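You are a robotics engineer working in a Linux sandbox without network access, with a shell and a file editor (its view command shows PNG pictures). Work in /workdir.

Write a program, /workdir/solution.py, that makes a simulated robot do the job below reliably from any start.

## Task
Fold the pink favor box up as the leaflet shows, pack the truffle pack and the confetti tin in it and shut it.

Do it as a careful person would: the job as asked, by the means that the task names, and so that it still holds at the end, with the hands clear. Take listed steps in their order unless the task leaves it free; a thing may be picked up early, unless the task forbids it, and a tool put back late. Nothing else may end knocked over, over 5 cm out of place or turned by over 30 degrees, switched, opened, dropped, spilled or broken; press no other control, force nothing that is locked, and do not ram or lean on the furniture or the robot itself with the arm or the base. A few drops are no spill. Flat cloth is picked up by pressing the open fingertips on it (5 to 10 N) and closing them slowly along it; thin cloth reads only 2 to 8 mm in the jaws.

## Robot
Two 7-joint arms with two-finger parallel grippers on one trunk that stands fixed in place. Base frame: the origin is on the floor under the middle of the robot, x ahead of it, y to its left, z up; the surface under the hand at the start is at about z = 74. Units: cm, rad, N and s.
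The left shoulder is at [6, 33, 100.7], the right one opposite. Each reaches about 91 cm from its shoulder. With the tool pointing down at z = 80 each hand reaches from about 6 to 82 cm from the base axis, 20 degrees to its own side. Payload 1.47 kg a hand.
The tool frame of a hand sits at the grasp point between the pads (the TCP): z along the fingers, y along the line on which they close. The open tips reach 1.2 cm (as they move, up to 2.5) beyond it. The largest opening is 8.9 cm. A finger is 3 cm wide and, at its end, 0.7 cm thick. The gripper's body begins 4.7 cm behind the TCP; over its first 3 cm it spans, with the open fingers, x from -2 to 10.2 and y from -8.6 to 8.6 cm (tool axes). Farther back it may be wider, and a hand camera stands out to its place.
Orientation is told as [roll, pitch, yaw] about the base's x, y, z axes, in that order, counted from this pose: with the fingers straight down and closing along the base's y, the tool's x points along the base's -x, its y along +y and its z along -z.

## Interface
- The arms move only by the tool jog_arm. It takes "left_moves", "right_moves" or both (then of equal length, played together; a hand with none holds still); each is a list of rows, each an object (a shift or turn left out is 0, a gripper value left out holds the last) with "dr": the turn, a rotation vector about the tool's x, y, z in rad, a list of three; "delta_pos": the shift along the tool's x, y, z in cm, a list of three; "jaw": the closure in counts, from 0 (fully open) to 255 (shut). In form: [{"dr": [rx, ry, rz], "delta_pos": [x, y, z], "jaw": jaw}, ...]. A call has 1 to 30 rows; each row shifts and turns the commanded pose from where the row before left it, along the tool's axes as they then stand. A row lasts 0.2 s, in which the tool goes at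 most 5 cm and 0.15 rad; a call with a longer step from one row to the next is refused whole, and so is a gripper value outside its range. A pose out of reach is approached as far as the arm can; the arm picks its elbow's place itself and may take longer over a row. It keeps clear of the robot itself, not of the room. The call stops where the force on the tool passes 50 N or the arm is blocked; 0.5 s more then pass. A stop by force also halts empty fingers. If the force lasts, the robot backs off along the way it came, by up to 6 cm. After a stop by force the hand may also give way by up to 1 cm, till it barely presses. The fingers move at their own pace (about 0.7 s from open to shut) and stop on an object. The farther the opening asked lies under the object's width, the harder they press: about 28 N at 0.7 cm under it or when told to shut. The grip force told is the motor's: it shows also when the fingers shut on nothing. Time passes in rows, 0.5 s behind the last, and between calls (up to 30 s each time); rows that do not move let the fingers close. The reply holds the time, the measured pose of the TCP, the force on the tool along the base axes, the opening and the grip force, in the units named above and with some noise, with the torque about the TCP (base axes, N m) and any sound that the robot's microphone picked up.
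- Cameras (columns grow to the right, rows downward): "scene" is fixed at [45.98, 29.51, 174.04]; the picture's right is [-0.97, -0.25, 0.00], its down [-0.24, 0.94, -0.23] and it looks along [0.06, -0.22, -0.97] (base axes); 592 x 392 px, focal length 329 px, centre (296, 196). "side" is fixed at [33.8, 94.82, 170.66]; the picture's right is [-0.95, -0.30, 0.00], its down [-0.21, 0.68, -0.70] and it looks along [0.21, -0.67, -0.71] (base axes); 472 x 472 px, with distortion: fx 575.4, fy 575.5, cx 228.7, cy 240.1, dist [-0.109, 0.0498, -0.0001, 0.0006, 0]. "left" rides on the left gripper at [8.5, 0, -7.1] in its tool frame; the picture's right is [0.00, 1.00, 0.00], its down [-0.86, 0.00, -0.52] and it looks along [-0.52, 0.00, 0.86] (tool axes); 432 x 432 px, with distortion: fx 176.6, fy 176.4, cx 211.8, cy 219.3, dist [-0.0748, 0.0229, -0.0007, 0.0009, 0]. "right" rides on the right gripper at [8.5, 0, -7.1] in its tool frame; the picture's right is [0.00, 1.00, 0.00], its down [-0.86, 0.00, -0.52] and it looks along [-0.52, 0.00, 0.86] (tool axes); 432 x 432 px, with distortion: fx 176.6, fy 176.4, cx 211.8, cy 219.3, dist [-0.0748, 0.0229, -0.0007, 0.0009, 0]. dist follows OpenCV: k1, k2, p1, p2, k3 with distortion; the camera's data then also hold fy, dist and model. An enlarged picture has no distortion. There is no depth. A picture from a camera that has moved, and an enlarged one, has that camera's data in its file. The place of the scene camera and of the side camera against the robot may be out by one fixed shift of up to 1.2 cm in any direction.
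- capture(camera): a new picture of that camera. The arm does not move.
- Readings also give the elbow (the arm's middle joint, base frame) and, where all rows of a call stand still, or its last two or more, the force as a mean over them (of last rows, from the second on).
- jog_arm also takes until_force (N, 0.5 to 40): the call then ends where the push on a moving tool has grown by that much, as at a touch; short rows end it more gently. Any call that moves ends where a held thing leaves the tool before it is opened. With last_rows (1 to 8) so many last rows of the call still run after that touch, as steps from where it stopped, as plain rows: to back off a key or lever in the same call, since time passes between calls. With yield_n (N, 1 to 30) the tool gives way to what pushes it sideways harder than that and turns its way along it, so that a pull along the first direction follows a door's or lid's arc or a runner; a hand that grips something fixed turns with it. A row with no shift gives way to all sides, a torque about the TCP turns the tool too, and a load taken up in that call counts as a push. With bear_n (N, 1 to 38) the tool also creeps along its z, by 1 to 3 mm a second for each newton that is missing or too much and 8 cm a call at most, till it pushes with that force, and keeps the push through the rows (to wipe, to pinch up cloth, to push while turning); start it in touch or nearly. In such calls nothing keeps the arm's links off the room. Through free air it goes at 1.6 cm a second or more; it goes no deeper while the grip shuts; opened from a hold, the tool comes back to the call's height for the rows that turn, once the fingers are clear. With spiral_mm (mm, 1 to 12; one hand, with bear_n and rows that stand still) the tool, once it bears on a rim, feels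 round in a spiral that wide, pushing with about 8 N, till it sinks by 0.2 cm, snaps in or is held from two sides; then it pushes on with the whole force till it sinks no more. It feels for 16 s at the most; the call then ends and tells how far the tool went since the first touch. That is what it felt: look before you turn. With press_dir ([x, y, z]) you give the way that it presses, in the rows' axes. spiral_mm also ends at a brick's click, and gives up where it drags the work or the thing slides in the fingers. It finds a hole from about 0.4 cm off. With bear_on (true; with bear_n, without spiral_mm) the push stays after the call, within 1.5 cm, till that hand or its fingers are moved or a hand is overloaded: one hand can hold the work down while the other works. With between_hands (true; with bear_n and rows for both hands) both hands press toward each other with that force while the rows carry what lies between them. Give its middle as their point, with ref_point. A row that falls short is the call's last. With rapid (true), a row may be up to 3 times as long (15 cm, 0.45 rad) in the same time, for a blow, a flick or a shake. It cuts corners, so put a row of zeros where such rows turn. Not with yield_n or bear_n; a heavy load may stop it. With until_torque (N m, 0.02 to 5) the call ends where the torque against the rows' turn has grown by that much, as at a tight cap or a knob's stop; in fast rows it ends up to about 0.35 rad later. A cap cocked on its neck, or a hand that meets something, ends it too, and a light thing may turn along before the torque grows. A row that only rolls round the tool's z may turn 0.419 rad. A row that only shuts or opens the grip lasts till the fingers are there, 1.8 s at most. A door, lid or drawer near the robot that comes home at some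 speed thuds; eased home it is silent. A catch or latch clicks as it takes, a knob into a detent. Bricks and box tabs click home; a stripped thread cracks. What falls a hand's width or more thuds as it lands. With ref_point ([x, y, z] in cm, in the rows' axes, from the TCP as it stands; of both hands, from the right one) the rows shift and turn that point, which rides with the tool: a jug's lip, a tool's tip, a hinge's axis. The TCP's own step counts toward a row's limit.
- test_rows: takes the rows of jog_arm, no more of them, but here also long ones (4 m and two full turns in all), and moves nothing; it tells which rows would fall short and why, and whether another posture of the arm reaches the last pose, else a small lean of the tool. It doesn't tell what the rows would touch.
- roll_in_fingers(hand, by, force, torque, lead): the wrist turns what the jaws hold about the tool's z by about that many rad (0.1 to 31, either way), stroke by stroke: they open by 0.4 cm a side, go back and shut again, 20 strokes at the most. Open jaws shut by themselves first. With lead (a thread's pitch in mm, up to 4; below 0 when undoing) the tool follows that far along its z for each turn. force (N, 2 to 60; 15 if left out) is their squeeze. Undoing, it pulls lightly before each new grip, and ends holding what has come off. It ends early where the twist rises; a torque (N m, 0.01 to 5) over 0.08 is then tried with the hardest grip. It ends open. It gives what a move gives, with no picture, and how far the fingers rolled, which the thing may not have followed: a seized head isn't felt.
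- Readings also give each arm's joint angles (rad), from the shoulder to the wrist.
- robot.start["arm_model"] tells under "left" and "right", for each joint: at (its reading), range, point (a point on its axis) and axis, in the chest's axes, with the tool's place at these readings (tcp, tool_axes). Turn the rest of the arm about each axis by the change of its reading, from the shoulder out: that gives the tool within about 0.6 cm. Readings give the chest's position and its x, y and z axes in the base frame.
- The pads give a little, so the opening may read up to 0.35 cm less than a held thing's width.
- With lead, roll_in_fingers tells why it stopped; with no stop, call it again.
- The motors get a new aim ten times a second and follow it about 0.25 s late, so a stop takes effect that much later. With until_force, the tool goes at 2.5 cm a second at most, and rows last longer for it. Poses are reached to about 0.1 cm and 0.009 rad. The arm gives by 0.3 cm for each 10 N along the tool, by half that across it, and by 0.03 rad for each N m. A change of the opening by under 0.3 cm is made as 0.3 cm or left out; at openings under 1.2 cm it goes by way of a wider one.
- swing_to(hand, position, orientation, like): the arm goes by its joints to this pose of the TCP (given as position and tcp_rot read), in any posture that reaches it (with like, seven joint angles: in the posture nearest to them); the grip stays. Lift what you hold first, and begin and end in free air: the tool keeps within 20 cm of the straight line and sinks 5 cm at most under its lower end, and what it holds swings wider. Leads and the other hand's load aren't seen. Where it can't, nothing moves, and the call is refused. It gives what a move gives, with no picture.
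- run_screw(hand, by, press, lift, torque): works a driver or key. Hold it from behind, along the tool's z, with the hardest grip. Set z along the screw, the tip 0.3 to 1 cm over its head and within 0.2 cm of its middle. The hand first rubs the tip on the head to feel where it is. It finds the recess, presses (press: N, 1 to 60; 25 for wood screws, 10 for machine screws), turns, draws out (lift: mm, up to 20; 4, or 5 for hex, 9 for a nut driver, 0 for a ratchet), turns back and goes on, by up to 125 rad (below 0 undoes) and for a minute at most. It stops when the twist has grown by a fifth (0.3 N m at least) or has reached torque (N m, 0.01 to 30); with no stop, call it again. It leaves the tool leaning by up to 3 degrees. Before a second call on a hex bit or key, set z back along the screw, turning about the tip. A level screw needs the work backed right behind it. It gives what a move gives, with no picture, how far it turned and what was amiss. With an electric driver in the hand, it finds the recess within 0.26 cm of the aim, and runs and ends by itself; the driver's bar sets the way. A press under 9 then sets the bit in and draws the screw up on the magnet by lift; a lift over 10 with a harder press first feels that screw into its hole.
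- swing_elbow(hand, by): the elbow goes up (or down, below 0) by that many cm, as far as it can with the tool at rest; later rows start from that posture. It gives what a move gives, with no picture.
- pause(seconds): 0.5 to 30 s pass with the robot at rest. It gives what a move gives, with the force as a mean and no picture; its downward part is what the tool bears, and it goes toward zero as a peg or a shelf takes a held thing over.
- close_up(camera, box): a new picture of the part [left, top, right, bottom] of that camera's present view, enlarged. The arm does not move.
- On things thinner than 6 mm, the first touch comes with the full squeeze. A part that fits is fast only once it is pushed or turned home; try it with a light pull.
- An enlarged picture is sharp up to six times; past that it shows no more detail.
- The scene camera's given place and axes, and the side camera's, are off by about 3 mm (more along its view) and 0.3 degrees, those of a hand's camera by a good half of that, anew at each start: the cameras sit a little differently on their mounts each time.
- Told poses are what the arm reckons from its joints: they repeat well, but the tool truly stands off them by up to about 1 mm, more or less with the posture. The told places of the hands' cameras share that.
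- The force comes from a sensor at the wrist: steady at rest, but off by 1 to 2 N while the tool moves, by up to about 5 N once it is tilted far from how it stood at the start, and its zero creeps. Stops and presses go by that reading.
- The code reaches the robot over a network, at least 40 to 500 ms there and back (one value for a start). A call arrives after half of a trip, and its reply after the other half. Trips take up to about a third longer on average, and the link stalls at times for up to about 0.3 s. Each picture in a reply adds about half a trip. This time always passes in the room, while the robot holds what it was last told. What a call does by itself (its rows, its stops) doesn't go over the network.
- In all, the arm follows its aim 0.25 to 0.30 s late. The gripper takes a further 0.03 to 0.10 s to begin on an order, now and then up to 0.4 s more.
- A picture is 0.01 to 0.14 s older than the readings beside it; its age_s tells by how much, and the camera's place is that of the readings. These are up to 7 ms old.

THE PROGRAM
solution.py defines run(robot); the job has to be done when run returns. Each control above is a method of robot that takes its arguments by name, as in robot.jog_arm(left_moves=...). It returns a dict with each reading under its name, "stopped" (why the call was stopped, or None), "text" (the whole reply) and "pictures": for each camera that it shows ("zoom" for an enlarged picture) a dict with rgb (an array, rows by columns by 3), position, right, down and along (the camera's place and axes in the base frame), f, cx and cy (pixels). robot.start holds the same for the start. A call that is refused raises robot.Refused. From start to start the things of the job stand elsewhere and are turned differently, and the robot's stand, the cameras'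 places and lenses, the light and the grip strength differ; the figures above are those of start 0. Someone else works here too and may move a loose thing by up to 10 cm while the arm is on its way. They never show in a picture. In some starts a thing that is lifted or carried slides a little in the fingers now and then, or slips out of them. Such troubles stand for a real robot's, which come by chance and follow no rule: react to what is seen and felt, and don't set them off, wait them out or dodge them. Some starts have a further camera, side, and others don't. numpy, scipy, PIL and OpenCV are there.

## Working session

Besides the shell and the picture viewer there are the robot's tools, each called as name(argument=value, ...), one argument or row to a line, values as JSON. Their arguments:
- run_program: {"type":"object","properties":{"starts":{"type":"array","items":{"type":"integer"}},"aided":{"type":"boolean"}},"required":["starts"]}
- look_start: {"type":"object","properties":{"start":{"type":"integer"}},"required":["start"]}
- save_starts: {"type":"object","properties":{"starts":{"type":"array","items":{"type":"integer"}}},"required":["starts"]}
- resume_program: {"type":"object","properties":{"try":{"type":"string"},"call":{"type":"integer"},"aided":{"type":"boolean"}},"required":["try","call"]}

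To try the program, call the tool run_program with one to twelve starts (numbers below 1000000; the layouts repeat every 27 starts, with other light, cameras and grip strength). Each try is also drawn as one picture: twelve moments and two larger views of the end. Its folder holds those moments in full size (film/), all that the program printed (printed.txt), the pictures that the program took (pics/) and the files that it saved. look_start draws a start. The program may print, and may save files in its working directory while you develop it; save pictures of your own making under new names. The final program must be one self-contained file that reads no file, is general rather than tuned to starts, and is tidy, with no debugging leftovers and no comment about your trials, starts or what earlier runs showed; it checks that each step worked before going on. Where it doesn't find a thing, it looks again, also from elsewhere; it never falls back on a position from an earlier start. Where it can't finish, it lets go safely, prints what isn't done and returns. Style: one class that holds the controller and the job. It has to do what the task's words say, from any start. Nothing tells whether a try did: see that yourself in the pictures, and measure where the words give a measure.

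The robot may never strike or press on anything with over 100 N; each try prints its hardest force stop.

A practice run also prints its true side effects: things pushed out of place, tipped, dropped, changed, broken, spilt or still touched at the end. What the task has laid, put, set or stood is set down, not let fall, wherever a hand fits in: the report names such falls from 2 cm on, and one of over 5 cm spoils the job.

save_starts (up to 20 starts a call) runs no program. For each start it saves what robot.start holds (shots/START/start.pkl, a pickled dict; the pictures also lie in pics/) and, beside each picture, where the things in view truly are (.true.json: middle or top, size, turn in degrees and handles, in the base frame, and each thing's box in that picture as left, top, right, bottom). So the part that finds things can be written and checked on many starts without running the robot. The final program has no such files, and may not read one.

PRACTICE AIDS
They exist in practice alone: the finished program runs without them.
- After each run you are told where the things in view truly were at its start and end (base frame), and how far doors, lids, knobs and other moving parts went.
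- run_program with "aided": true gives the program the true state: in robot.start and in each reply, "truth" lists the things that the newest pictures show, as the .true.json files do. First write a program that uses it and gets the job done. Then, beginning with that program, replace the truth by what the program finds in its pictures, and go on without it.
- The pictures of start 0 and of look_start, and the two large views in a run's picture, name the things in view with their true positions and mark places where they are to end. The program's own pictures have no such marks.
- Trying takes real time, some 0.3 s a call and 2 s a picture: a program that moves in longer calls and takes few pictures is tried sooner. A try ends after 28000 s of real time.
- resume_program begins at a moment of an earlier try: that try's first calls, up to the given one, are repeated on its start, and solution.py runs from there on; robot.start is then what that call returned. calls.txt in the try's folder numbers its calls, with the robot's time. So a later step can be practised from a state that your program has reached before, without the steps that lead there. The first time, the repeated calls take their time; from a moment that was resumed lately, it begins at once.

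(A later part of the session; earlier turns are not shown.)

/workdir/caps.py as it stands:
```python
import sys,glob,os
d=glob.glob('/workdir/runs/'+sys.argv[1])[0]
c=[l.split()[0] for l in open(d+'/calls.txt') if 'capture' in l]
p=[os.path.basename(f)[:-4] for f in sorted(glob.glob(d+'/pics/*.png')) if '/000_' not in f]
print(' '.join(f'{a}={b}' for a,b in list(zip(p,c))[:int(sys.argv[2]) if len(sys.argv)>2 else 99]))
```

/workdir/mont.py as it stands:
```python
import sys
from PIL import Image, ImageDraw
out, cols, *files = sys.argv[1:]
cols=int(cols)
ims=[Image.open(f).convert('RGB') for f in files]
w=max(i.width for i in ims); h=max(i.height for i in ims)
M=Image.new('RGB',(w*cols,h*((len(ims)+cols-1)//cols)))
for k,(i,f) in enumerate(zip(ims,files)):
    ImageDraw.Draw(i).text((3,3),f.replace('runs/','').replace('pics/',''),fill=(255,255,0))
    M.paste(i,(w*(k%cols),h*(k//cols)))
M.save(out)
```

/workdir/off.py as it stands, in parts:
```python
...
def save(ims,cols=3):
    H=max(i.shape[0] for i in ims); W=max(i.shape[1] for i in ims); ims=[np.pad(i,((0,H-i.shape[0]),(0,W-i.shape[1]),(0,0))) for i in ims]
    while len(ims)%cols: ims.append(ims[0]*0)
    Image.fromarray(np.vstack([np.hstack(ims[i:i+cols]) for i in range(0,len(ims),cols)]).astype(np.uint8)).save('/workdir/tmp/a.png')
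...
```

run_program(
  starts=[30,32,34,37,38,41],
)

```text
start 30: the program ran to its end; ended at 1246 s after 583 calls; force stops 0; side effects: none; picture: runs/083_start30/film.png
truly, at the start (base frame, cm): pink favor box middle [59.1, -5.1, 74.1], turned -8.0 degrees; truffle pack middle [59.4, -32.6, 74.9], turned 9.0 degrees; pink favor box inside top [59.2, -5.0, 74.3], turned -8.0 degrees; confetti tin middle [74.6, 31.2, 74.9], turned -76.0 degrees; pink favor box left lid wing middle [51.5, 14.9, 74.1], turned to 0.0 degrees (shut 90.0, open 0.0); pink favor box left back ear middle [49.0, 5.6, 74.1], turned to 0.0 degrees (shut 90.0, open 0.0); pink favor box lid middle [61.7, 13.2, 74.1], turned to -0.0 degrees (shut 90.0, open 0.0); pink favor box back wall middle [60.5, 4.3, 74.1], turned to -0.0 degrees (shut 90.0, open 0.0); pink favor box left side middle [47.7, -3.6, 74.1], turned to -0.0 degrees (shut 90.0, open 0.0); pink favor box lid flap middle [62.9, 21.7, 74.1], turned to -0.0 degrees (shut 90.0, open 0.0); pink favor box left front ear middle [46.5, -12.7, 74.1], turned to -0.0 degrees (shut 90.0, open 0.0); pink favor box right lid wing middle [71.9, 12.1, 74.1], turned to 0.0 degrees (shut 90.0, open 0.0); pink favor box inner wall middle [56.9, -20.8, 74.1], turned to -0.0 degrees (shut 90.0, open 0.0); pink favor box wall top middle [57.4, -17.7, 74.1], turned to -0.0 degrees (shut 90.0, open 0.0); pink favor box right back ear middle [71.8, 2.4, 74.1], turned to 0.0 degrees (shut 90.0, open 0.0); pink favor box front wall middle [57.8, -14.6, 74.1], turned to -0.0 degrees (shut 90.0, open 0.0)
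truly, at the end (base frame, cm): pink favor box middle [53.0, 1.2, 74.1], turned 0.0 degrees; truffle pack middle [52.9, 4.3, 75.2], turned 0.0 degrees; pink favor box inside top [53.0, 1.3, 74.3], turned 0.0 degrees; confetti tin middle [53.0, -1.1, 75.2], turned -166.0 degrees; coupe glass middle [51.0, -58.3, 78.4], turned -90.0 degrees; coupe glass middle [56.5, -51.5, 78.4], turned -90.0 degrees; coupe glass middle [59.1, -41.6, 78.4], turned -90.0 degrees
truly, parts that move: pink favor box left lid wing turns from 90 (shut) to 0 (open) degrees: 0 at the start, 0 to 156.3 on the way, 92.6 at the end; pink favor box left back ear turns from 90 (shut) to 0 (open) degrees: 0 at the start, -68 to 144.5 on the way, 89.7 at the end; pink favor box lid turns from 90 (shut) to 0 (open) degrees: -0 at the start, -3 to 91.8 on the way, 91.8 at the end; pink favor box back wall turns from 90 (shut) to 0 (open) degrees: -0 at the start, -0.8 to 90.5 on the way, 87.8 at the end; pink favor box left side turns from 90 (shut) to 0 (open) degrees: -0 at the start, -0.2 to 157.7 on the way, 89.2 at the end; pink favor box lid flap turns from 90 (shut) to 0 (open) degrees: -0 at the start, -0 to 117.5 on the way, 88 at the end; pink favor box left front ear turns from 90 (shut) to 0 (open) degrees: -0 at the start, -68.1 to 144.7 on the way, 89.6 at the end; pink favor box right lid wing turns from 90 (shut) to 0 (open) degrees: 0 at the start, 0 to 157.3 on the way, 93.3 at the end
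The box is folded, packed and shut.

start 32: the program ran to its end; ended at 1262 s after 577 calls; force stops 0; side effects: none; picture: runs/083_start32/film.png
truly, at the start (base frame, cm): pink favor box middle [60.8, 7.9, 74.1], turned 15.0 degrees; truffle pack middle [47.8, -25.4, 74.9], turned -167.0 degrees; pink favor box inside top [60.7, 8.0, 74.3], turned 15.0 degrees; confetti tin middle [79.6, 30.7, 74.9], turned -95.0 degrees; pink favor box left front ear middle [52.0, -4.0, 74.1], turned to -0.0 degrees (shut 90.0, open 0.0); pink favor box left side middle [49.6, 4.9, 74.1], turned to 0.0 degrees (shut 90.0, open 0.0); pink favor box wall top middle [64.0, -4.4, 74.2], turned to -0.0 degrees (shut 90.0, open 0.0); pink favor box inner wall middle [64.8, -7.5, 74.2], turned to -0.0 degrees (shut 90.0, open 0.0); pink favor box front wall middle [63.2, -1.3, 74.1], turned to 0.0 degrees (shut 90.0, open 0.0); pink favor box left back ear middle [47.3, 13.9, 74.1], turned to 0.0 degrees (shut 90.0, open 0.0); coupe glass middle [54.0, -36.7, 78.4], turned -90.0 degrees; pink favor box back wall middle [58.3, 17.1, 74.1], turned to 0.0 degrees (shut 90.0, open 0.0); pink favor box right front ear middle [74.3, 1.9, 74.1], turned to -0.0 degrees (shut 90.0, open 0.0); coupe glass middle [69.3, -36.2, 78.4], turned -90.0 degrees; pink favor box left lid wing middle [46.0, 23.4, 74.1], turned to 0.0 degrees (shut 90.0, open 0.0); pink favor box right side middle [71.9, 10.8, 74.1], turned to 0.0 degrees (shut 90.0, open 0.0)
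truly, at the end (base frame, cm): pink favor box middle [55.7, 1.6, 74.1], turned 1.0 degrees; truffle pack middle [55.5, 4.9, 75.2], turned -178.0 degrees; pink favor box inside top [55.7, 1.8, 74.3], turned 1.0 degrees; confetti tin middle [55.8, -0.6, 75.2], turned 176.0 degrees; coupe glass middle [46.0, -53.3, 78.4], turned -90.0 degrees; coupe glass middle [51.5, -46.5, 78.4], turned -90.0 degrees; coupe glass middle [54.0, -36.7, 78.4], turned -90.0 degrees
truly, parts that move: pink favor box left front ear turns from 90 (shut) to 0 (open) degrees: -0 at the start, -68 to 143.7 on the way, 89.6 at the end; pink favor box left side turns from 90 (shut) to 0 (open) degrees: 0 at the start, 0 to 158.2 on the way, 89.2 at the end; pink favor box wall top turns from 90 (shut) to 0 (open) degrees: -0 at the start, -0.1 to 97.6 on the way, 81 at the end; pink favor box inner wall turns from 90 (shut) to 0 (open) degrees: -0 at the start, -0 to 109 on the way, 98.2 at the end; pink favor box front wall turns from 90 (shut) to 0 (open) degrees: 0 at the start, 0 to 90.3 on the way, 89.6 at the end; pink favor box left back ear turns from 90 (shut) to 0 (open) degrees: 0 at the start, -67.9 to 143.6 on the way, 89.7 at the end; pink favor box back wall turns from 90 (shut) to 0 (open) degrees: 0 at the start, -0.8 to 90.4 on the way, 87.8 at the end; pink favor box right front ear turns from 90 (shut) to 0 (open) degrees: -0 at the start, -72.3 to 143.6 on the way, 89.6 at the end
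The box is folded, packed and shut.

start 34: the program ran to its end; ended at 1285 s after 592 calls; force stops 0; side effects: none; picture: runs/083_start34/film.png
truly, at the start (base frame, cm): pink favor box middle [52.1, -7.3, 74.1], turned 10.0 degrees; truffle pack middle [76.3, -34.2, 74.9], turned 9.0 degrees; pink favor box inside top [52.0, -7.1, 74.3], turned 10.0 degrees; confetti tin middle [59.7, 28.1, 74.9], turned -141.0 degrees; pink favor box lid middle [48.9, 11.0, 74.1], turned to -0.0 degrees (shut 90.0, open 0.0); pink favor box lid flap middle [47.5, 19.4, 74.1], turned to -0.0 degrees (shut 90.0, open 0.0); pink favor box left lid wing middle [38.7, 9.5, 74.1], turned to 0.0 degrees (shut 90.0, open 0.0); coupe glass middle [46.0, -63.3, 78.4], turned -90.0 degrees; pink favor box back wall middle [50.5, 2.1, 74.1], turned to -0.0 degrees (shut 90.0, open 0.0); pink favor box left back ear middle [39.2, -0.1, 74.1], turned to 0.0 degrees (shut 90.0, open 0.0); pink favor box right lid wing middle [59.0, 13.0, 74.1], turned to 0.0 degrees (shut 90.0, open 0.0); coupe glass middle [51.5, -56.5, 78.4], turned -90.0 degrees; pink favor box right back ear middle [61.8, 3.8, 74.1], turned to 0.0 degrees (shut 90.0, open 0.0); pink favor box left side middle [40.7, -9.2, 74.1], turned to -0.0 degrees (shut 90.0, open 0.0); coupe glass middle [54.1, -46.7, 78.4], turned -90.0 degrees; pink favor box right side middle [63.4, -5.3, 74.1], turned to -0.0 degrees (shut 90.0, open 0.0)
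truly, at the end (base frame, cm): pink favor box middle [55.1, 1.1, 74.1], turned 1.0 degrees; truffle pack middle [54.8, 4.4, 75.2], turned 2.0 degrees; pink favor box inside top [55.1, 1.3, 74.3], turned 1.0 degrees; confetti tin middle [55.1, -1.1, 75.2], turned 131.0 degrees; coupe glass middle [46.0, -63.3, 78.4], turned -90.0 degrees; coupe glass middle [51.5, -56.5, 78.4], turned -90.0 degrees; coupe glass middle [54.1, -46.7, 78.4], turned -90.0 degrees; coupe glass middle [61.9, -53.1, 78.4], turned -90.0 degrees
truly, parts that move: pink favor box lid turns from 90 (shut) to 0 (open) degrees: -0 at the start, -3 to 92 on the way, 92 at the end; pink favor box lid flap turns from 90 (shut) to 0 (open) degrees: -0 at the start, -0 to 116.6 on the way, 87.8 at the end; pink favor box left lid wing turns from 90 (shut) to 0 (open) degrees: 0 at the start, 0 to 158.3 on the way, 92.7 at the end; pink favor box back wall turns from 90 (shut) to 0 (open) degrees: -0 at the start, -0.8 to 90.4 on the way, 87.8 at the end; pink favor box left back ear turns from 90 (shut) to 0 (open) degrees: 0 at the start, -66.8 to 143.9 on the way, 89.7 at the end; pink favor box right lid wing turns from 90 (shut) to 0 (open) degrees: 0 at the start, 0 to 157.8 on the way, 92.1 at the end; pink favor box right back ear turns from 90 (shut) to 0 (open) degrees: 0 at the start, -72.4 to 144.9 on the way, 89.6 at the end; pink favor box left side turns from 90 (shut) to 0 (open) degrees: -0 at the start, -0 to 157.6 on the way, 89.2 at the end
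The box is folded, packed and shut.

start 37: the program ran to its end; ended at 1174 s after 588 calls; force stops 0; side effects: none; picture: runs/083_start37/film.png
truly, at the start (base frame, cm): pink favor box middle [60.8, -2.4, 74.1], turned -4.0 degrees; truffle pack middle [57.4, -31.9, 74.9], turned 21.0 degrees; pink favor box inside top [60.8, -2.3, 74.3], turned -4.0 degrees; confetti tin middle [56.8, 33.0, 74.9], turned 157.0 degrees; pink favor box left front ear middle [48.6, -10.9, 74.1], turned to -0.0 degrees (shut 90.0, open 0.0); pink favor box left side middle [49.3, -1.6, 74.1], turned to -0.0 degrees (shut 90.0, open 0.0); pink favor box inner wall middle [59.7, -18.3, 74.1], turned to -0.0 degrees (shut 90.0, open 0.0); pink favor box wall top middle [59.9, -15.1, 74.1], turned to -0.0 degrees (shut 90.0, open 0.0); pink favor box front wall middle [60.1, -11.9, 74.1], turned to -0.0 degrees (shut 90.0, open 0.0); pink favor box left back ear middle [49.9, 7.6, 74.1], turned to 0.0 degrees (shut 90.0, open 0.0); pink favor box left lid wing middle [51.8, 17.1, 74.1], turned to 0.0 degrees (shut 90.0, open 0.0); pink favor box lid middle [62.0, 16.0, 74.1], turned to -0.0 degrees (shut 90.0, open 0.0); pink favor box back wall middle [61.4, 7.1, 74.1], turned to -0.0 degrees (shut 90.0, open 0.0); coupe glass middle [59.1, -41.6, 78.4], turned -90.0 degrees; pink favor box lid flap middle [62.6, 24.6, 74.1], turned to -0.0 degrees (shut 90.0, open 0.0); pink favor box right front ear middle [71.6, -12.5, 74.1], turned to -0.0 degrees (shut 90.0, open 0.0)
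truly, at the end (base frame, cm): pink favor box middle [53.2, 1.1, 74.1], turned 0.0 degrees; truffle pack middle [53.1, 4.3, 75.2], turned 0.0 degrees; pink favor box inside top [53.2, 1.3, 74.3], turned 0.0 degrees; confetti tin middle [53.3, -1.1, 75.2], turned 68.0 degrees; coupe glass middle [51.0, -58.3, 78.4], turned -90.0 degrees; coupe glass middle [56.5, -51.5, 78.4], turned -90.0 degrees; coupe glass middle [59.1, -41.6, 78.4], turned -90.0 degrees
truly, parts that move: pink favor box left front ear turns from 90 (shut) to 0 (open) degrees: -0 at the start, -68.1 to 143.8 on the way, 89.6 at the end; pink favor box left side turns from 90 (shut) to 0 (open) degrees: -0 at the start, -0.1 to 157.7 on the way, 89.3 at the end; pink favor box inner wall turns from 90 (shut) to 0 (open) degrees: -0 at the start, -0.9 to 109.1 on the way, 98.7 at the end; pink favor box wall top turns from 90 (shut) to 0 (open) degrees: -0 at the start, -0.1 to 97.2 on the way, 80.4 at the end; pink favor box front wall turns from 90 (shut) to 0 (open) degrees: -0 at the start, -0 to 90.4 on the way, 89.6 at the end; pink favor box left back ear turns from 90 (shut) to 0 (open) degrees: 0 at the start, -68 to 144.9 on the way, 89.7 at the end; pink favor box left lid wing turns from 90 (shut) to 0 (open) degrees: 0 at the start, -0.1 to 157.4 on the way, 93.7 at the end; pink favor box lid turns from 90 (shut) to 0 (open) degrees: -0 at the start, -3 to 92.2 on the way, 92.2 at the end
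The box is folded, packed and shut.

start 38: the program ran to its end; ended at 1236 s after 597 calls; force stops 0; side effects: none; picture: runs/083_start38/film.png
truly, at the start (base frame, cm): pink favor box middle [51.9, -8.0, 74.1], turned -22.0 degrees; truffle pack middle [78.0, -32.1, 74.9], turned -22.0 degrees; pink favor box inside top [52.0, -7.9, 74.3], turned -22.0 degrees; confetti tin middle [59.9, 27.5, 74.9], turned -50.0 degrees; pink favor box left lid wing middle [49.3, 13.3, 74.1], turned to 0.0 degrees (shut 90.0, open 0.0); pink favor box left back ear middle [44.6, 4.8, 74.1], turned to 0.0 degrees (shut 90.0, open 0.0); pink favor box lid middle [58.7, 9.2, 74.1], turned to -0.0 degrees (shut 90.0, open 0.0); coupe glass middle [46.0, -63.3, 78.4], turned -90.0 degrees; pink favor box back wall middle [55.4, 0.8, 74.1], turned to -0.0 degrees (shut 90.0, open 0.0); pink favor box lid flap middle [61.9, 17.1, 74.1], turned to -0.0 degrees (shut 90.0, open 0.0); pink favor box left side middle [41.2, -3.8, 74.1], turned to -0.0 degrees (shut 90.0, open 0.0); coupe glass middle [51.5, -56.5, 78.4], turned -90.0 degrees; pink favor box right lid wing middle [68.4, 5.7, 74.1], turned to 0.0 degrees (shut 90.0, open 0.0); pink favor box left front ear middle [37.8, -12.4, 74.1], turned to -0.0 degrees (shut 90.0, open 0.0); pink favor box right back ear middle [66.0, -3.7, 74.1], turned to 0.0 degrees (shut 90.0, open 0.0); coupe glass middle [54.1, -46.7, 78.4], turned -90.0 degrees
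truly, at the end (base frame, cm): pink favor box middle [55.3, 0.4, 74.1], turned -2.0 degrees; truffle pack middle [55.3, 3.8, 75.2], turned -2.0 degrees; pink favor box inside top [55.3, 0.6, 74.3], turned -2.0 degrees; confetti tin middle [55.1, -1.8, 75.2], turned -142.0 degrees; coupe glass middle [46.0, -63.3, 78.4], turned -90.0 degrees; coupe glass middle [51.5, -56.5, 78.4], turned -90.0 degrees; coupe glass middle [54.1, -46.7, 78.4], turned -90.0 degrees; coupe glass middle [61.9, -53.1, 78.4], turned -90.0 degrees
truly, parts that move: pink favor box left lid wing turns from 90 (shut) to 0 (open) degrees: 0 at the start, 0 to 156.6 on the way, 92.5 at the end; pink favor box left back ear turns from 90 (shut) to 0 (open) degrees: 0 at the start, -69.7 to 144.3 on the way, 89.5 at the end; pink favor box lid turns from 90 (shut) to 0 (open) degrees: -0 at the start, -3.1 to 91.8 on the way, 91.8 at the end; pink favor box back wall turns from 90 (shut) to 0 (open) degrees: -0 at the start, -1 to 90.5 on the way, 87.8 at the end; pink favor box lid flap turns from 90 (shut) to 0 (open) degrees: -0 at the start, -0 to 117.7 on the way, 88 at the end; pink favor box left side turns from 90 (shut) to 0 (open) degrees: -0 at the start, -0 to 158.5 on the way, 89.2 at the end; pink favor box right lid wing turns from 90 (shut) to 0 (open) degrees: 0 at the start, 0 to 158.1 on the way, 93.8 at the end; pink favor box left front ear turns from 90 (shut) to 0 (open) degrees: -0 at the start, -69.7 to 142.9 on the way, 89.6 at the end
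The box is folded, packed and shut.

start 41: the program ran to its end; ended at 1244 s after 626 calls; force stops 0; side effects: none; picture: runs/083_start41/film.png
truly, at the start (base frame, cm): pink favor box middle [59.9, -7.4, 74.1], turned 19.0 degrees; truffle pack middle [47.4, -28.2, 74.9], turned -1.0 degrees; pink favor box inside top [59.8, -7.2, 74.3], turned 19.0 degrees; confetti tin middle [61.9, 32.8, 74.9], turned 71.0 degrees; coupe glass middle [54.1, -41.7, 78.4], turned -90.0 degrees; pink favor box left front ear middle [51.9, -19.8, 74.1], turned to -0.0 degrees (shut 90.0, open 0.0); pink favor box inner wall middle [64.9, -22.4, 74.1], turned to -0.0 degrees (shut 90.0, open 0.0); pink favor box wall top middle [63.9, -19.4, 74.1], turned to -0.0 degrees (shut 90.0, open 0.0); pink favor box front wall middle [62.9, -16.4, 74.1], turned to -0.0 degrees (shut 90.0, open 0.0); pink favor box left side middle [49.0, -11.1, 74.1], turned to -0.0 degrees (shut 90.0, open 0.0); coupe glass middle [69.3, -41.2, 78.4], turned -90.0 degrees; coupe glass middle [61.9, -48.1, 78.4], turned -90.0 degrees; coupe glass middle [51.5, -51.5, 78.4], turned -90.0 degrees; pink favor box left back ear middle [46.0, -2.3, 74.1], turned to 0.0 degrees (shut 90.0, open 0.0); pink favor box right front ear middle [73.7, -12.5, 74.1], turned to -0.0 degrees (shut 90.0, open 0.0); coupe glass middle [46.0, -58.3, 78.4], turned -90.0 degrees
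truly, at the end (base frame, cm): pink favor box middle [55.4, 0.4, 74.1], turned 3.0 degrees; truffle pack middle [55.0, 3.6, 75.2], turned 3.0 degrees; pink favor box inside top [55.4, 0.5, 74.3], turned 3.0 degrees; confetti tin middle [55.4, -1.9, 75.2], turned -22.0 degrees; coupe glass middle [46.0, -58.3, 78.4], turned -90.0 degrees; coupe glass middle [51.5, -51.5, 78.4], turned -90.0 degrees; coupe glass middle [54.1, -41.7, 78.4], turned -90.0 degrees; coupe glass middle [61.9, -48.1, 78.4], turned -90.0 degrees
truly, parts that move: pink favor box left front ear turns from 90 (shut) to 0 (open) degrees: -0 at the start, -67.7 to 143.4 on the way, 89.6 at the end; pink favor box inner wall turns from 90 (shut) to 0 (open) degrees: -0 at the start, -0 to 108.6 on the way, 98.5 at the end; pink favor box wall top turns from 90 (shut) to 0 (open) degrees: -0 at the start, -0.1 to 97.3 on the way, 80.7 at the end; pink favor box front wall turns from 90 (shut) to 0 (open) degrees: -0 at the start, -0 to 90.4 on the way, 89.6 at the end; pink favor box left side turns from 90 (shut) to 0 (open) degrees: -0 at the start, -0 to 157.7 on the way, 89.2 at the end; pink favor box left back ear turns from 90 (shut) to 0 (open) degrees: 0 at the start, -67.7 to 144.1 on the way, 89.7 at the end; pink favor box right front ear turns from 90 (shut) to 0 (open) degrees: -0 at the start, -72.5 to 143.2 on the way, 89.6 at the end; pink favor box back wall turns from 90 (shut) to 0 (open) degrees: -0 at the start, -1.2 to 90.4 on the way, 87.8 at the end
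The box is folded, packed and shut.
```

```bash
cd /workdir && cat > ends.py <<'EOF'
import sys,glob
from PIL import Image,ImageDraw
ims=[]
for d in [d for a in sys.argv[1:] for d in sorted(glob.glob(f'/workdir/runs/{a}_start*'))]:
    f=sorted([f for f in glob.glob(d+'/pics/*.png')],key=lambda f:int(f.split('/')[-1].split('_')[0]))[-1]
    im=Image.open(f).convert('RGB').crop((66,30,366,280)); ImageDraw.Draw(im).text((3,3),d.split('/')[-1],fill='yellow'); ims.append(im)
out=Image.new('RGB',(300*3,250*((len(ims)+2)//3)))
for i,im in enumerate(ims): out.paste(im,(300*(i%3),250*(i//3)))
out.save('/workdir/tmp/a.png')
EOF
python3 ends.py 080 083
```

```text
(no output)
```

View /workdir/tmp/a.png

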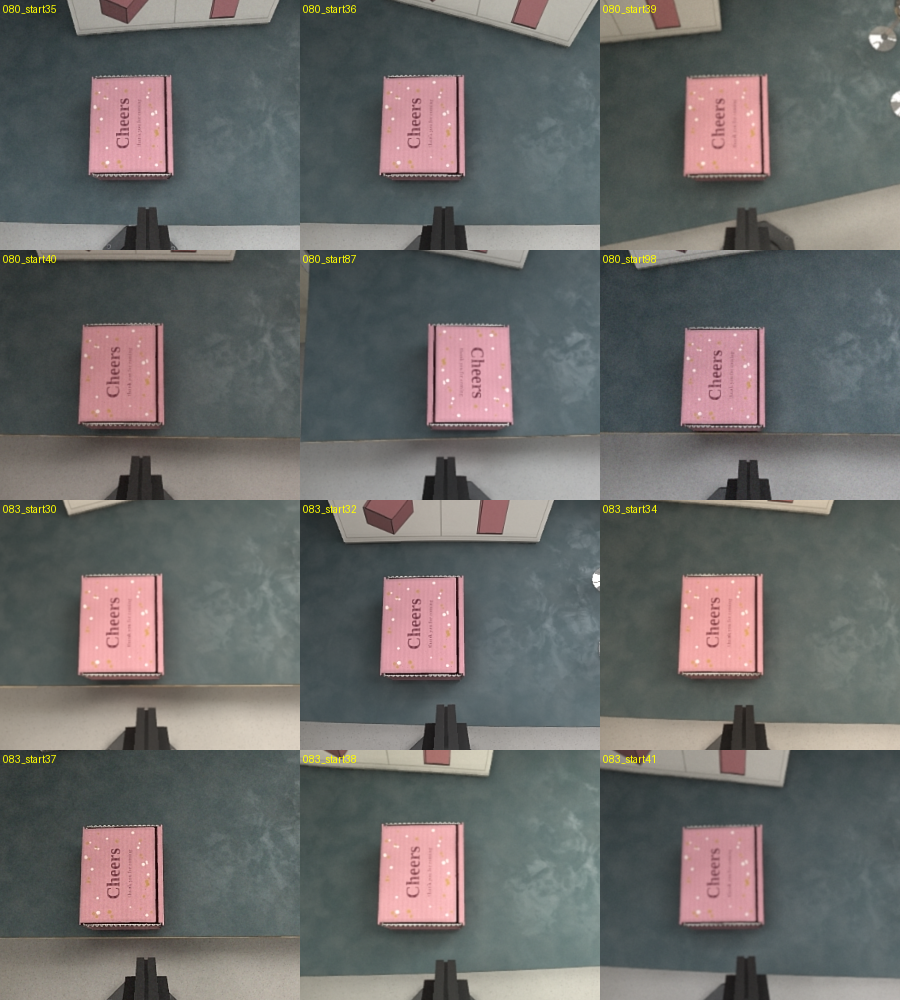

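run_program(
  starts=[42,43,45,46,47,48],
)

```text
start 42: the program ran to its end; ended at 1207 s after 609 calls; force stops 0; side effects: none; picture: runs/084_start42/film.png
truly, at the start (base frame, cm): pink favor box middle [57.3, 6.4, 74.1], turned 18.0 degrees; truffle pack middle [44.0, -21.5, 74.9], turned -18.0 degrees; pink favor box inside top [57.3, 6.6, 74.3], turned 18.0 degrees; confetti tin middle [40.2, 38.9, 74.9], turned -163.0 degrees; pink favor box left front ear middle [49.2, -5.9, 74.1], turned to -0.0 degrees (shut 90.0, open 0.0); pink favor box left side middle [46.3, 2.9, 74.1], turned to -0.0 degrees (shut 90.0, open 0.0); pink favor box wall top middle [61.2, -5.7, 74.1], turned to -0.0 degrees (shut 90.0, open 0.0); pink favor box inner wall middle [62.1, -8.7, 74.1], turned to -0.0 degrees (shut 90.0, open 0.0); pink favor box front wall middle [60.2, -2.6, 74.1], turned to -0.0 degrees (shut 90.0, open 0.0); pink favor box left lid wing middle [41.8, 21.3, 74.1], turned to 0.0 degrees (shut 90.0, open 0.0); coupe glass middle [49.0, -36.7, 78.4], turned -90.0 degrees; pink favor box lid middle [51.7, 24.1, 74.1], turned to -0.0 degrees (shut 90.0, open 0.0); pink favor box left back ear middle [43.5, 11.8, 74.1], turned to 0.0 degrees (shut 90.0, open 0.0); pink favor box lid flap middle [49.1, 32.2, 74.1], turned to -0.0 degrees (shut 90.0, open 0.0); pink favor box back wall middle [54.4, 15.5, 74.1], turned to -0.0 degrees (shut 90.0, open 0.0); coupe glass middle [64.3, -36.2, 78.4], turned -90.0 degrees
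truly, at the end (base frame, cm): pink favor box middle [51.0, 1.9, 74.1], turned 2.0 degrees; truffle pack middle [50.7, 5.2, 75.2], turned 3.0 degrees; pink favor box inside top [50.9, 2.1, 74.3], turned 2.0 degrees; confetti tin middle [51.2, -0.2, 75.2], turned 110.0 degrees; coupe glass middle [41.0, -53.3, 78.4], turned -90.0 degrees; coupe glass middle [46.5, -46.5, 78.4], turned -90.0 degrees; coupe glass middle [49.0, -36.7, 78.4], turned -90.0 degrees; coupe glass middle [56.9, -43.1, 78.4], turned -90.0 degrees; coupe glass middle [46.4, -80.3, 78.4], turned -90.0 degrees; drip tray middle [57.5, -63.5, 74.9], turned -90.0 degrees
truly, parts that move: pink favor box left front ear turns from 90 (shut) to 0 (open) degrees: -0 at the start, -66.5 to 143.7 on the way, 89.6 at the end; pink favor box left side turns from 90 (shut) to 0 (open) degrees: -0 at the start, -0 to 157.2 on the way, 89.2 at the end; pink favor box wall top turns from 90 (shut) to 0 (open) degrees: -0 at the start, -0.1 to 98 on the way, 81.2 at the end; pink favor box inner wall turns from 90 (shut) to 0 (open) degrees: -0 at the start, -0 to 109.6 on the way, 98 at the end; pink favor box front wall turns from 90 (shut) to 0 (open) degrees: -0 at the start, -0 to 90.4 on the way, 89.6 at the end; pink favor box left lid wing turns from 90 (shut) to 0 (open) degrees: 0 at the start, 0 to 157.2 on the way, 93 at the end; pink favor box lid turns from 90 (shut) to 0 (open) degrees: -0 at the start, -2.2 to 91.5 on the way, 91.5 at the end; pink favor box left back ear turns from 90 (shut) to 0 (open) degrees: 0 at the start, -66.5 to 144.2 on the way, 89.7 at the end
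The box is folded, packed and shut.

start 43: the program ran to its end; ended at 1144 s after 560 calls; force stops 0; side effects: none; picture: runs/084_start43/film.png
truly, at the start (base frame, cm): pink favor box middle [61.7, -7.4, 74.1], turned 6.0 degrees; truffle pack middle [67.3, -36.0, 74.9], turned 162.0 degrees; pink favor box inside top [61.7, -7.3, 74.3], turned 6.0 degrees; confetti tin middle [68.8, 27.8, 74.9], turned 57.0 degrees; pink favor box left lid wing middle [49.4, 10.2, 74.1], turned to 0.0 degrees (shut 90.0, open 0.0); coupe glass middle [51.0, -63.3, 78.4], turned -90.0 degrees; pink favor box lid flap middle [58.8, 19.5, 74.1], turned to -0.0 degrees (shut 90.0, open 0.0); pink favor box left back ear middle [49.3, 0.5, 74.1], turned to 0.0 degrees (shut 90.0, open 0.0); pink favor box lid middle [59.7, 11.0, 74.1], turned to -0.0 degrees (shut 90.0, open 0.0); coupe glass middle [56.5, -56.5, 78.4], turned -90.0 degrees; pink favor box back wall middle [60.7, 2.0, 74.1], turned to -0.0 degrees (shut 90.0, open 0.0); pink favor box left side middle [50.2, -8.7, 74.1], turned to -0.0 degrees (shut 90.0, open 0.0); pink favor box right lid wing middle [69.9, 12.4, 74.1], turned to 0.0 degrees (shut 90.0, open 0.0); coupe glass middle [59.1, -46.6, 78.4], turned -90.0 degrees
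truly, at the end (base frame, cm): pink favor box middle [53.1, 1.0, 74.1], turned 0.0 degrees; truffle pack middle [53.1, 4.3, 75.2], turned -180.0 degrees; pink favor box inside top [53.1, 1.1, 74.3], turned 0.0 degrees; confetti tin middle [53.1, -1.3, 75.2], turned -32.0 degrees; coupe glass middle [51.0, -63.3, 78.4], turned -90.0 degrees; coupe glass middle [56.5, -56.5, 78.4], turned -90.0 degrees; coupe glass middle [59.1, -46.6, 78.4], turned -90.0 degrees
truly, parts that move: pink favor box left lid wing turns from 90 (shut) to 0 (open) degrees: 0 at the start, 0 to 156.5 on the way, 92.6 at the end; pink favor box lid flap turns from 90 (shut) to 0 (open) degrees: -0 at the start, -0 to 117.4 on the way, 87.9 at the end; pink favor box left back ear turns from 90 (shut) to 0 (open) degrees: 0 at the start, -64.4 to 144.1 on the way, 89.7 at the end; pink favor box lid turns from 90 (shut) to 0 (open) degrees: -0 at the start, -3 to 91.9 on the way, 91.9 at the end; pink favor box back wall turns from 90 (shut) to 0 (open) degrees: -0 at the start, -0.2 to 90.4 on the way, 87.8 at the end; pink favor box left side turns from 90 (shut) to 0 (open) degrees: -0 at the start, -0.1 to 156.7 on the way, 89.2 at the end; pink favor box right lid wing turns from 90 (shut) to 0 (open) degrees: 0 at the start, 0 to 156.9 on the way, 93 at the end; pink favor box left front ear turns from 90 (shut) to 0 (open) degrees: -0 at the start, -64.5 to 144.3 on the way, 89.6 at the end
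The box is folded, packed and shut.

start 45: the program ran to its end; ended at 1503 s after 627 calls; force stops 0; side effects: none; picture: runs/084_start45/film.png
truly, at the start (base frame, cm): pink favor box middle [61.1, 3.3, 74.1], turned -5.0 degrees; truffle pack middle [63.4, -24.7, 74.9], turned -28.0 degrees; pink favor box inside top [61.1, 3.4, 74.3], turned -5.0 degrees; confetti tin middle [48.7, 41.6, 74.9], turned -166.0 degrees; pink favor box left front ear middle [48.9, -5.0, 74.1], turned to -0.0 degrees (shut 90.0, open 0.0); pink favor box left side middle [49.6, 4.2, 74.1], turned to -0.0 degrees (shut 90.0, open 0.0); pink favor box inner wall middle [59.8, -12.5, 74.1], turned to -0.0 degrees (shut 90.0, open 0.0); pink favor box wall top middle [60.0, -9.4, 74.1], turned to -0.0 degrees (shut 90.0, open 0.0); pink favor box front wall middle [60.3, -6.2, 74.1], turned to -0.0 degrees (shut 90.0, open 0.0); pink favor box left lid wing middle [52.4, 22.9, 74.1], turned to 0.0 degrees (shut 90.0, open 0.0); pink favor box left back ear middle [50.4, 13.5, 74.1], turned to 0.0 degrees (shut 90.0, open 0.0); coupe glass middle [49.0, -36.7, 78.4], turned -90.0 degrees; pink favor box right front ear middle [71.8, -6.9, 74.1], turned to -0.0 degrees (shut 90.0, open 0.0); pink favor box lid middle [62.7, 21.7, 74.1], turned to -0.0 degrees (shut 90.0, open 0.0); pink favor box back wall middle [61.9, 12.7, 74.1], turned to -0.0 degrees (shut 90.0, open 0.0); coupe glass middle [64.3, -36.2, 78.4], turned -90.0 degrees
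truly, at the end (base frame, cm): pink favor box middle [50.0, 0.7, 74.1], turned -1.0 degrees; truffle pack middle [49.9, 3.9, 75.2], turned -1.0 degrees; pink favor box inside top [50.0, 0.9, 74.3], turned -1.0 degrees; confetti tin middle [49.9, -1.7, 75.2], turned 103.0 degrees; coupe glass middle [41.0, -53.3, 78.4], turned -90.0 degrees; coupe glass middle [46.5, -46.5, 78.4], turned -90.0 degrees; coupe glass middle [49.0, -36.7, 78.4], turned -90.0 degrees; coupe glass middle [56.9, -43.1, 78.4], turned -90.0 degrees; coupe glass middle [46.4, -80.3, 78.4], turned -90.0 degrees; drip tray middle [57.5, -63.5, 74.9], turned -90.0 degrees
truly, parts that move: pink favor box left front ear turns from 90 (shut) to 0 (open) degrees: -0 at the start, -68.2 to 143.2 on the way, 89.6 at the end; pink favor box left side turns from 90 (shut) to 0 (open) degrees: -0 at the start, -0 to 158.1 on the way, 89.3 at the end; pink favor box inner wall turns from 90 (shut) to 0 (open) degrees: -0 at the start, -0.5 to 109.8 on the way, 98.1 at the end; pink favor box wall top turns from 90 (shut) to 0 (open) degrees: -0 at the start, -0.1 to 97.2 on the way, 81 at the end; pink favor box front wall turns from 90 (shut) to 0 (open) degrees: -0 at the start, -0 to 90.4 on the way, 89.6 at the end; pink favor box left lid wing turns from 90 (shut) to 0 (open) degrees: 0 at the start, 0 to 156.6 on the way, 93.2 at the end; pink favor box left back ear turns from 90 (shut) to 0 (open) degrees: 0 at the start, -68.2 to 145.1 on the way, 89.6 at the end; pink favor box right front ear turns from 90 (shut) to 0 (open) degrees: -0 at the start, -72.2 to 144.5 on the way, 89.6 at the end
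Trouble: the truffle pack has moved
The box is folded, packed and shut.

start 46: the program ran to its end; ended at 1316 s after 642 calls; force stops 0; side effects: none; picture: runs/084_start46/film.png
truly, at the start (base frame, cm): pink favor box middle [65.4, -4.3, 74.1], turned 4.0 degrees; truffle pack middle [52.0, -24.8, 74.9], turned 161.0 degrees; pink favor box inside top [65.4, -4.1, 74.3], turned 4.0 degrees; confetti tin middle [58.3, 32.8, 74.9], turned 45.0 degrees; pink favor box left lid wing middle [53.8, 13.7, 74.1], turned to 0.0 degrees (shut 90.0, open 0.0); pink favor box left front ear middle [54.6, -14.4, 74.1], turned to -0.0 degrees (shut 90.0, open 0.0); coupe glass middle [59.0, -36.6, 78.4], turned -90.0 degrees; pink favor box lid flap middle [63.5, 22.7, 74.1], turned to -0.0 degrees (shut 90.0, open 0.0); pink favor box left back ear middle [53.3, 4.1, 74.1], turned to 0.0 degrees (shut 90.0, open 0.0); pink favor box lid middle [64.1, 14.2, 74.1], turned to -0.0 degrees (shut 90.0, open 0.0); pink favor box left side middle [53.9, -5.1, 74.1], turned to -0.0 degrees (shut 90.0, open 0.0); coupe glass middle [56.5, -46.5, 78.4], turned -90.0 degrees; pink favor box inner wall middle [66.6, -20.1, 74.1], turned to -0.0 degrees (shut 90.0, open 0.0); pink favor box wall top middle [66.4, -17.0, 74.1], turned to -0.0 degrees (shut 90.0, open 0.0); pink favor box back wall middle [64.7, 5.2, 74.1], turned to -0.0 degrees (shut 90.0, open 0.0); pink favor box front wall middle [66.1, -13.8, 74.1], turned to -0.0 degrees (shut 90.0, open 0.0)
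truly, at the end (base frame, cm): pink favor box middle [53.4, 0.7, 74.1], turned 1.0 degrees; truffle pack middle [53.3, 3.9, 75.2], turned -178.0 degrees; pink favor box inside top [53.4, 0.8, 74.3], turned 1.0 degrees; confetti tin middle [53.5, -1.5, 75.2], turned -43.0 degrees; coupe glass middle [51.0, -53.3, 78.4], turned -90.0 degrees; coupe glass middle [56.5, -46.5, 78.4], turned -90.0 degrees; coupe glass middle [59.0, -36.6, 78.4], turned -90.0 degrees
truly, parts that move: pink favor box left lid wing turns from 90 (shut) to 0 (open) degrees: 0 at the start, -0.1 to 157.1 on the way, 93.3 at the end; pink favor box left front ear turns from 90 (shut) to 0 (open) degrees: -0 at the start, -66.2 to 142.8 on the way, 89.6 at the end; pink favor box lid flap turns from 90 (shut) to 0 (open) degrees: -0 at the start, -0 to 117.7 on the way, 87.5 at the end; pink favor box left back ear turns from 90 (shut) to 0 (open) degrees: 0 at the start, -66.2 to 144.8 on the way, 89.7 at the end; pink favor box lid turns from 90 (shut) to 0 (open) degrees: -0 at the start, -3 to 92.3 on the way, 92.3 at the end; pink favor box left side turns from 90 (shut) to 0 (open) degrees: -0 at the start, -0.1 to 157.2 on the way, 89.3 at the end; pink favor box inner wall turns from 90 (shut) to 0 (open) degrees: -0 at the start, -0.6 to 109.4 on the way, 98.2 at the end; pink favor box wall top turns from 90 (shut) to 0 (open) degrees: -0 at the start, -0.1 to 97.3 on the way, 81 at the end
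The box is folded, packed and shut.

start 47: the program ran to its end; ended at 1263 s after 611 calls; force stops 0; side effects: none; picture: runs/084_start47/film.png
truly, at the start (base frame, cm): pink favor box middle [56.3, -4.6, 74.1], turned 0.0 degrees; truffle pack middle [54.7, -32.8, 74.9], turned 177.0 degrees; pink favor box inside top [56.3, -4.5, 74.3], turned 0.0 degrees; confetti tin middle [70.2, 27.6, 74.9], turned -93.0 degrees; pink favor box left front ear middle [44.8, -13.9, 74.1], turned to -0.0 degrees (shut 90.0, open 0.0); pink favor box inner wall middle [56.3, -20.5, 74.1], turned to -0.0 degrees (shut 90.0, open 0.0); pink favor box wall top middle [56.3, -17.4, 74.1], turned to -0.0 degrees (shut 90.0, open 0.0); coupe glass middle [54.1, -41.7, 78.4], turned -90.0 degrees; pink favor box front wall middle [56.3, -14.2, 74.1], turned to -0.0 degrees (shut 90.0, open 0.0); pink favor box left side middle [44.8, -4.6, 74.1], turned to -0.0 degrees (shut 90.0, open 0.0); coupe glass middle [51.5, -51.5, 78.4], turned -90.0 degrees; pink favor box right front ear middle [67.8, -13.9, 74.1], turned to -0.0 degrees (shut 90.0, open 0.0); coupe glass middle [61.9, -48.1, 78.4], turned -90.0 degrees; coupe glass middle [69.3, -41.2, 78.4], turned -90.0 degrees; pink favor box left back ear middle [44.8, 4.6, 74.1], turned to 0.0 degrees (shut 90.0, open 0.0)
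truly, at the end (base frame, cm): pink favor box middle [54.9, 1.2, 74.1], turned 1.0 degrees; truffle pack middle [54.8, 4.5, 75.2], turned -179.0 degrees; pink favor box inside top [54.9, 1.4, 74.3], turned 1.0 degrees; confetti tin middle [55.0, -0.9, 75.2], turned 177.0 degrees; coupe glass middle [46.0, -58.3, 78.4], turned -90.0 degrees; coupe glass middle [51.5, -51.5, 78.4], turned -90.0 degrees; coupe glass middle [54.1, -41.7, 78.4], turned -90.0 degrees; coupe glass middle [61.9, -48.1, 78.4], turned -90.0 degrees
truly, parts that move: pink favor box left front ear turns from 90 (shut) to 0 (open) degrees: -0 at the start, -68.3 to 144.2 on the way, 89.6 at the end; pink favor box inner wall turns from 90 (shut) to 0 (open) degrees: -0 at the start, -0.6 to 109.4 on the way, 98 at the end; pink favor box wall top turns from 90 (shut) to 0 (open) degrees: -0 at the start, -0.1 to 97.2 on the way, 81.2 at the end; pink favor box front wall turns from 90 (shut) to 0 (open) degrees: -0 at the start, -0 to 90.4 on the way, 89.6 at the end; pink favor box left side turns from 90 (shut) to 0 (open) degrees: -0 at the start, -0 to 157.8 on the way, 89.2 at the end; pink favor box right front ear turns from 90 (shut) to 0 (open) degrees: -0 at the start, -72.7 to 143.8 on the way, 89.6 at the end; pink favor box left back ear turns from 90 (shut) to 0 (open) degrees: 0 at the start, -68.2 to 144.1 on the way, 89.7 at the end; pink favor box back wall turns from 90 (shut) to 0 (open) degrees: -0 at the start, -0.9 to 90.5 on the way, 87.8 at the end
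The box is folded, packed and shut.

start 48: the program ran to its end; ended at 1366 s after 645 calls; force stops 0; side effects: none; picture: runs/084_start48/film.png
truly, at the start (base frame, cm): pink favor box middle [59.7, -9.5, 74.1], turned 4.0 degrees; truffle pack middle [51.0, -34.3, 74.9], turned -26.0 degrees; pink favor box inside top [59.6, -9.4, 74.3], turned 4.0 degrees; confetti tin middle [56.1, 27.1, 74.9], turned 65.0 degrees; pink favor box left lid wing middle [48.0, 8.5, 74.1], turned to 0.0 degrees (shut 90.0, open 0.0); pink favor box lid flap middle [57.6, 17.4, 74.1], turned to -0.0 degrees (shut 90.0, open 0.0); pink favor box left front ear middle [48.9, -19.6, 74.1], turned to -0.0 degrees (shut 90.0, open 0.0); pink favor box lid middle [58.3, 8.9, 74.1], turned to -0.0 degrees (shut 90.0, open 0.0); pink favor box left back ear middle [47.5, -1.2, 74.1], turned to 0.0 degrees (shut 90.0, open 0.0); pink favor box left side middle [48.2, -10.4, 74.1], turned to -0.0 degrees (shut 90.0, open 0.0); pink favor box back wall middle [58.9, 0.0, 74.1], turned to -0.0 degrees (shut 90.0, open 0.0); pink favor box front wall middle [60.4, -19.0, 74.1], turned to -0.0 degrees (shut 90.0, open 0.0); pink favor box wall top middle [60.6, -22.2, 74.1], turned to -0.0 degrees (shut 90.0, open 0.0); pink favor box inner wall middle [60.8, -25.3, 74.1], turned to -0.0 degrees (shut 90.0, open 0.0); pink favor box right lid wing middle [68.5, 10.0, 74.1], turned to 0.0 degrees (shut 90.0, open 0.0); coupe glass middle [54.1, -46.7, 78.4], turned -90.0 degrees
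truly, at the end (base frame, cm): pink favor box middle [56.0, -1.1, 74.1], turned -7.0 degrees; truffle pack middle [56.3, 1.9, 75.2], turned -7.0 degrees; pink favor box inside top [56.0, -0.9, 74.3], turned -7.0 degrees; confetti tin middle [55.6, -3.7, 75.2], turned -32.0 degrees; coupe glass middle [46.0, -63.3, 78.4], turned -90.0 degrees; coupe glass middle [51.5, -56.5, 78.4], turned -90.0 degrees; coupe glass middle [54.1, -46.7, 78.4], turned -90.0 degrees; coupe glass middle [61.9, -53.1, 78.4], turned -90.0 degrees
truly, parts that move: pink favor box left lid wing turns from 90 (shut) to 0 (open) degrees: 0 at the start, 0 to 156.7 on the way, 93.3 at the end; pink favor box lid flap turns from 90 (shut) to 0 (open) degrees: -0 at the start, -0 to 120.1 on the way, 87.8 at the end; pink favor box left front ear turns from 90 (shut) to 0 (open) degrees: -0 at the start, -66 to 144.3 on the way, 89.6 at the end; pink favor box lid turns from 90 (shut) to 0 (open) degrees: -0 at the start, -3 to 92 on the way, 92 at the end; pink favor box left back ear turns from 90 (shut) to 0 (open) degrees: 0 at the start, -66 to 145.8 on the way, 89.6 at the end; pink favor box left side turns from 90 (shut) to 0 (open) degrees: -0 at the start, -0 to 157 on the way, 89.3 at the end; pink favor box back wall turns from 90 (shut) to 0 (open) degrees: -0 at the start, -0.4 to 90.4 on the way, 87.8 at the end; pink favor box front wall turns from 90 (shut) to 0 (open) degrees: -0 at the start, -0 to 90.4 on the way, 89.6 at the end
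Trouble: the near wing does not give
The box is folded, packed and shut.
```

```bash
cd /workdir; cmp solution.py runs/084_start48/solution.py && echo same; python3 ends.py 084; cp tmp/a.png tmp/ends.png; python3 caps.py 084_start48 | tr ' ' '\n' | tail -26 | tr '\n' ' '
```

```text
same
314_right=270 334_right=289 362_right=316 393_right=345 400_right=352 416_right=367 449_left=398 483_left=431 513_left=460 550_right=496 563_left=508 597_left=541 604_right=548 616_right=560 619_right=563 623_right=566 628_right=571 642_right=585 646_left=589 649_left=592 652_left=595 658_left=600 672_left=614 676_right=618 700_left=641 703_left=644 
```

View /workdir/tmp/ends.png

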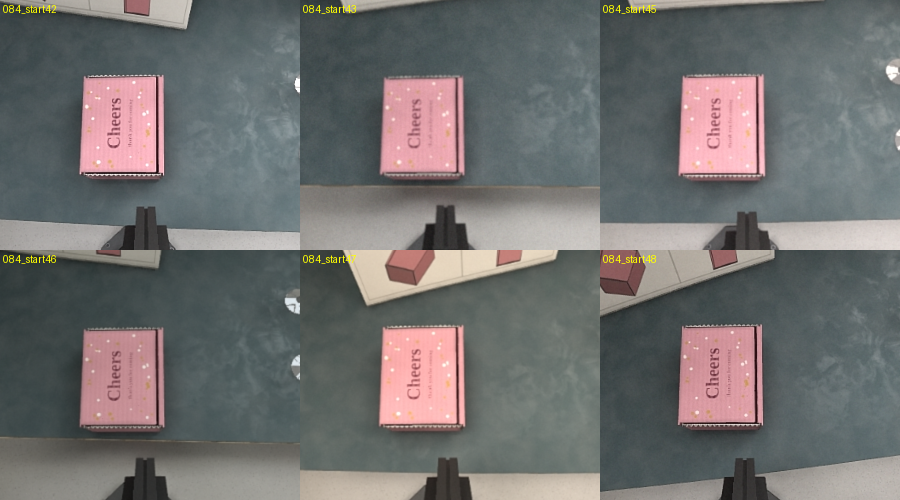

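```bash
cd /workdir && sed -n 460,541p runs/084_start48/calls.txt | awk '{printf "%s:%.1f%s ", $1, $2-p, substr($4,1,1); p=$2}'; echo; python3 mont.py tmp/a.png 4 runs/084_start48/pics/{513_left,550_right,563_left,597_left}.png
```

```text
460:993.0c 461:3.0s 462:1.4j 463:1.8j 464:2.5j 465:1.1j 466:1.1j 467:1.1j 468:1.0j 469:1.1j 470:1.0j 471:1.8j 472:1.6j 473:1.5j 474:1.0j 475:2.4j 476:1.1j 477:1.0j 478:1.1j 479:1.0j 480:1.9j 481:1.7j 482:2.4j 483:2.6j 484:1.9j 485:2.2j 486:3.2j 487:1.9j 488:1.5j 489:4.0s 490:1.8j 491:1.2j 492:2.5j 493:2.7s 494:4.4s 495:1.3p 496:0.3c 497:4.7s 498:1.4j 499:3.8j 500:2.2j 501:1.6j 502:1.2j 503:1.1j 504:1.0j 505:1.1j 506:3.1s 507:1.4p 508:0.3c 509:3.1s 510:1.4j 511:1.9j 512:2.4j 513:1.1j 514:1.0j 515:1.1j 516:1.1j 517:1.0j 518:1.6j 519:1.7j 520:1.4j 521:1.1j 522:2.4j 523:1.1j 524:1.0j 525:1.1j 526:1.1j 527:1.6j 528:1.7j 529:1.8j 530:2.7j 531:1.8j 532:2.3j 533:4.5j 534:1.1j 535:1.1j 536:10.8p 537:2.5j 538:1.6j 539:2.1s 540:1.3p 541:0.3c 
```

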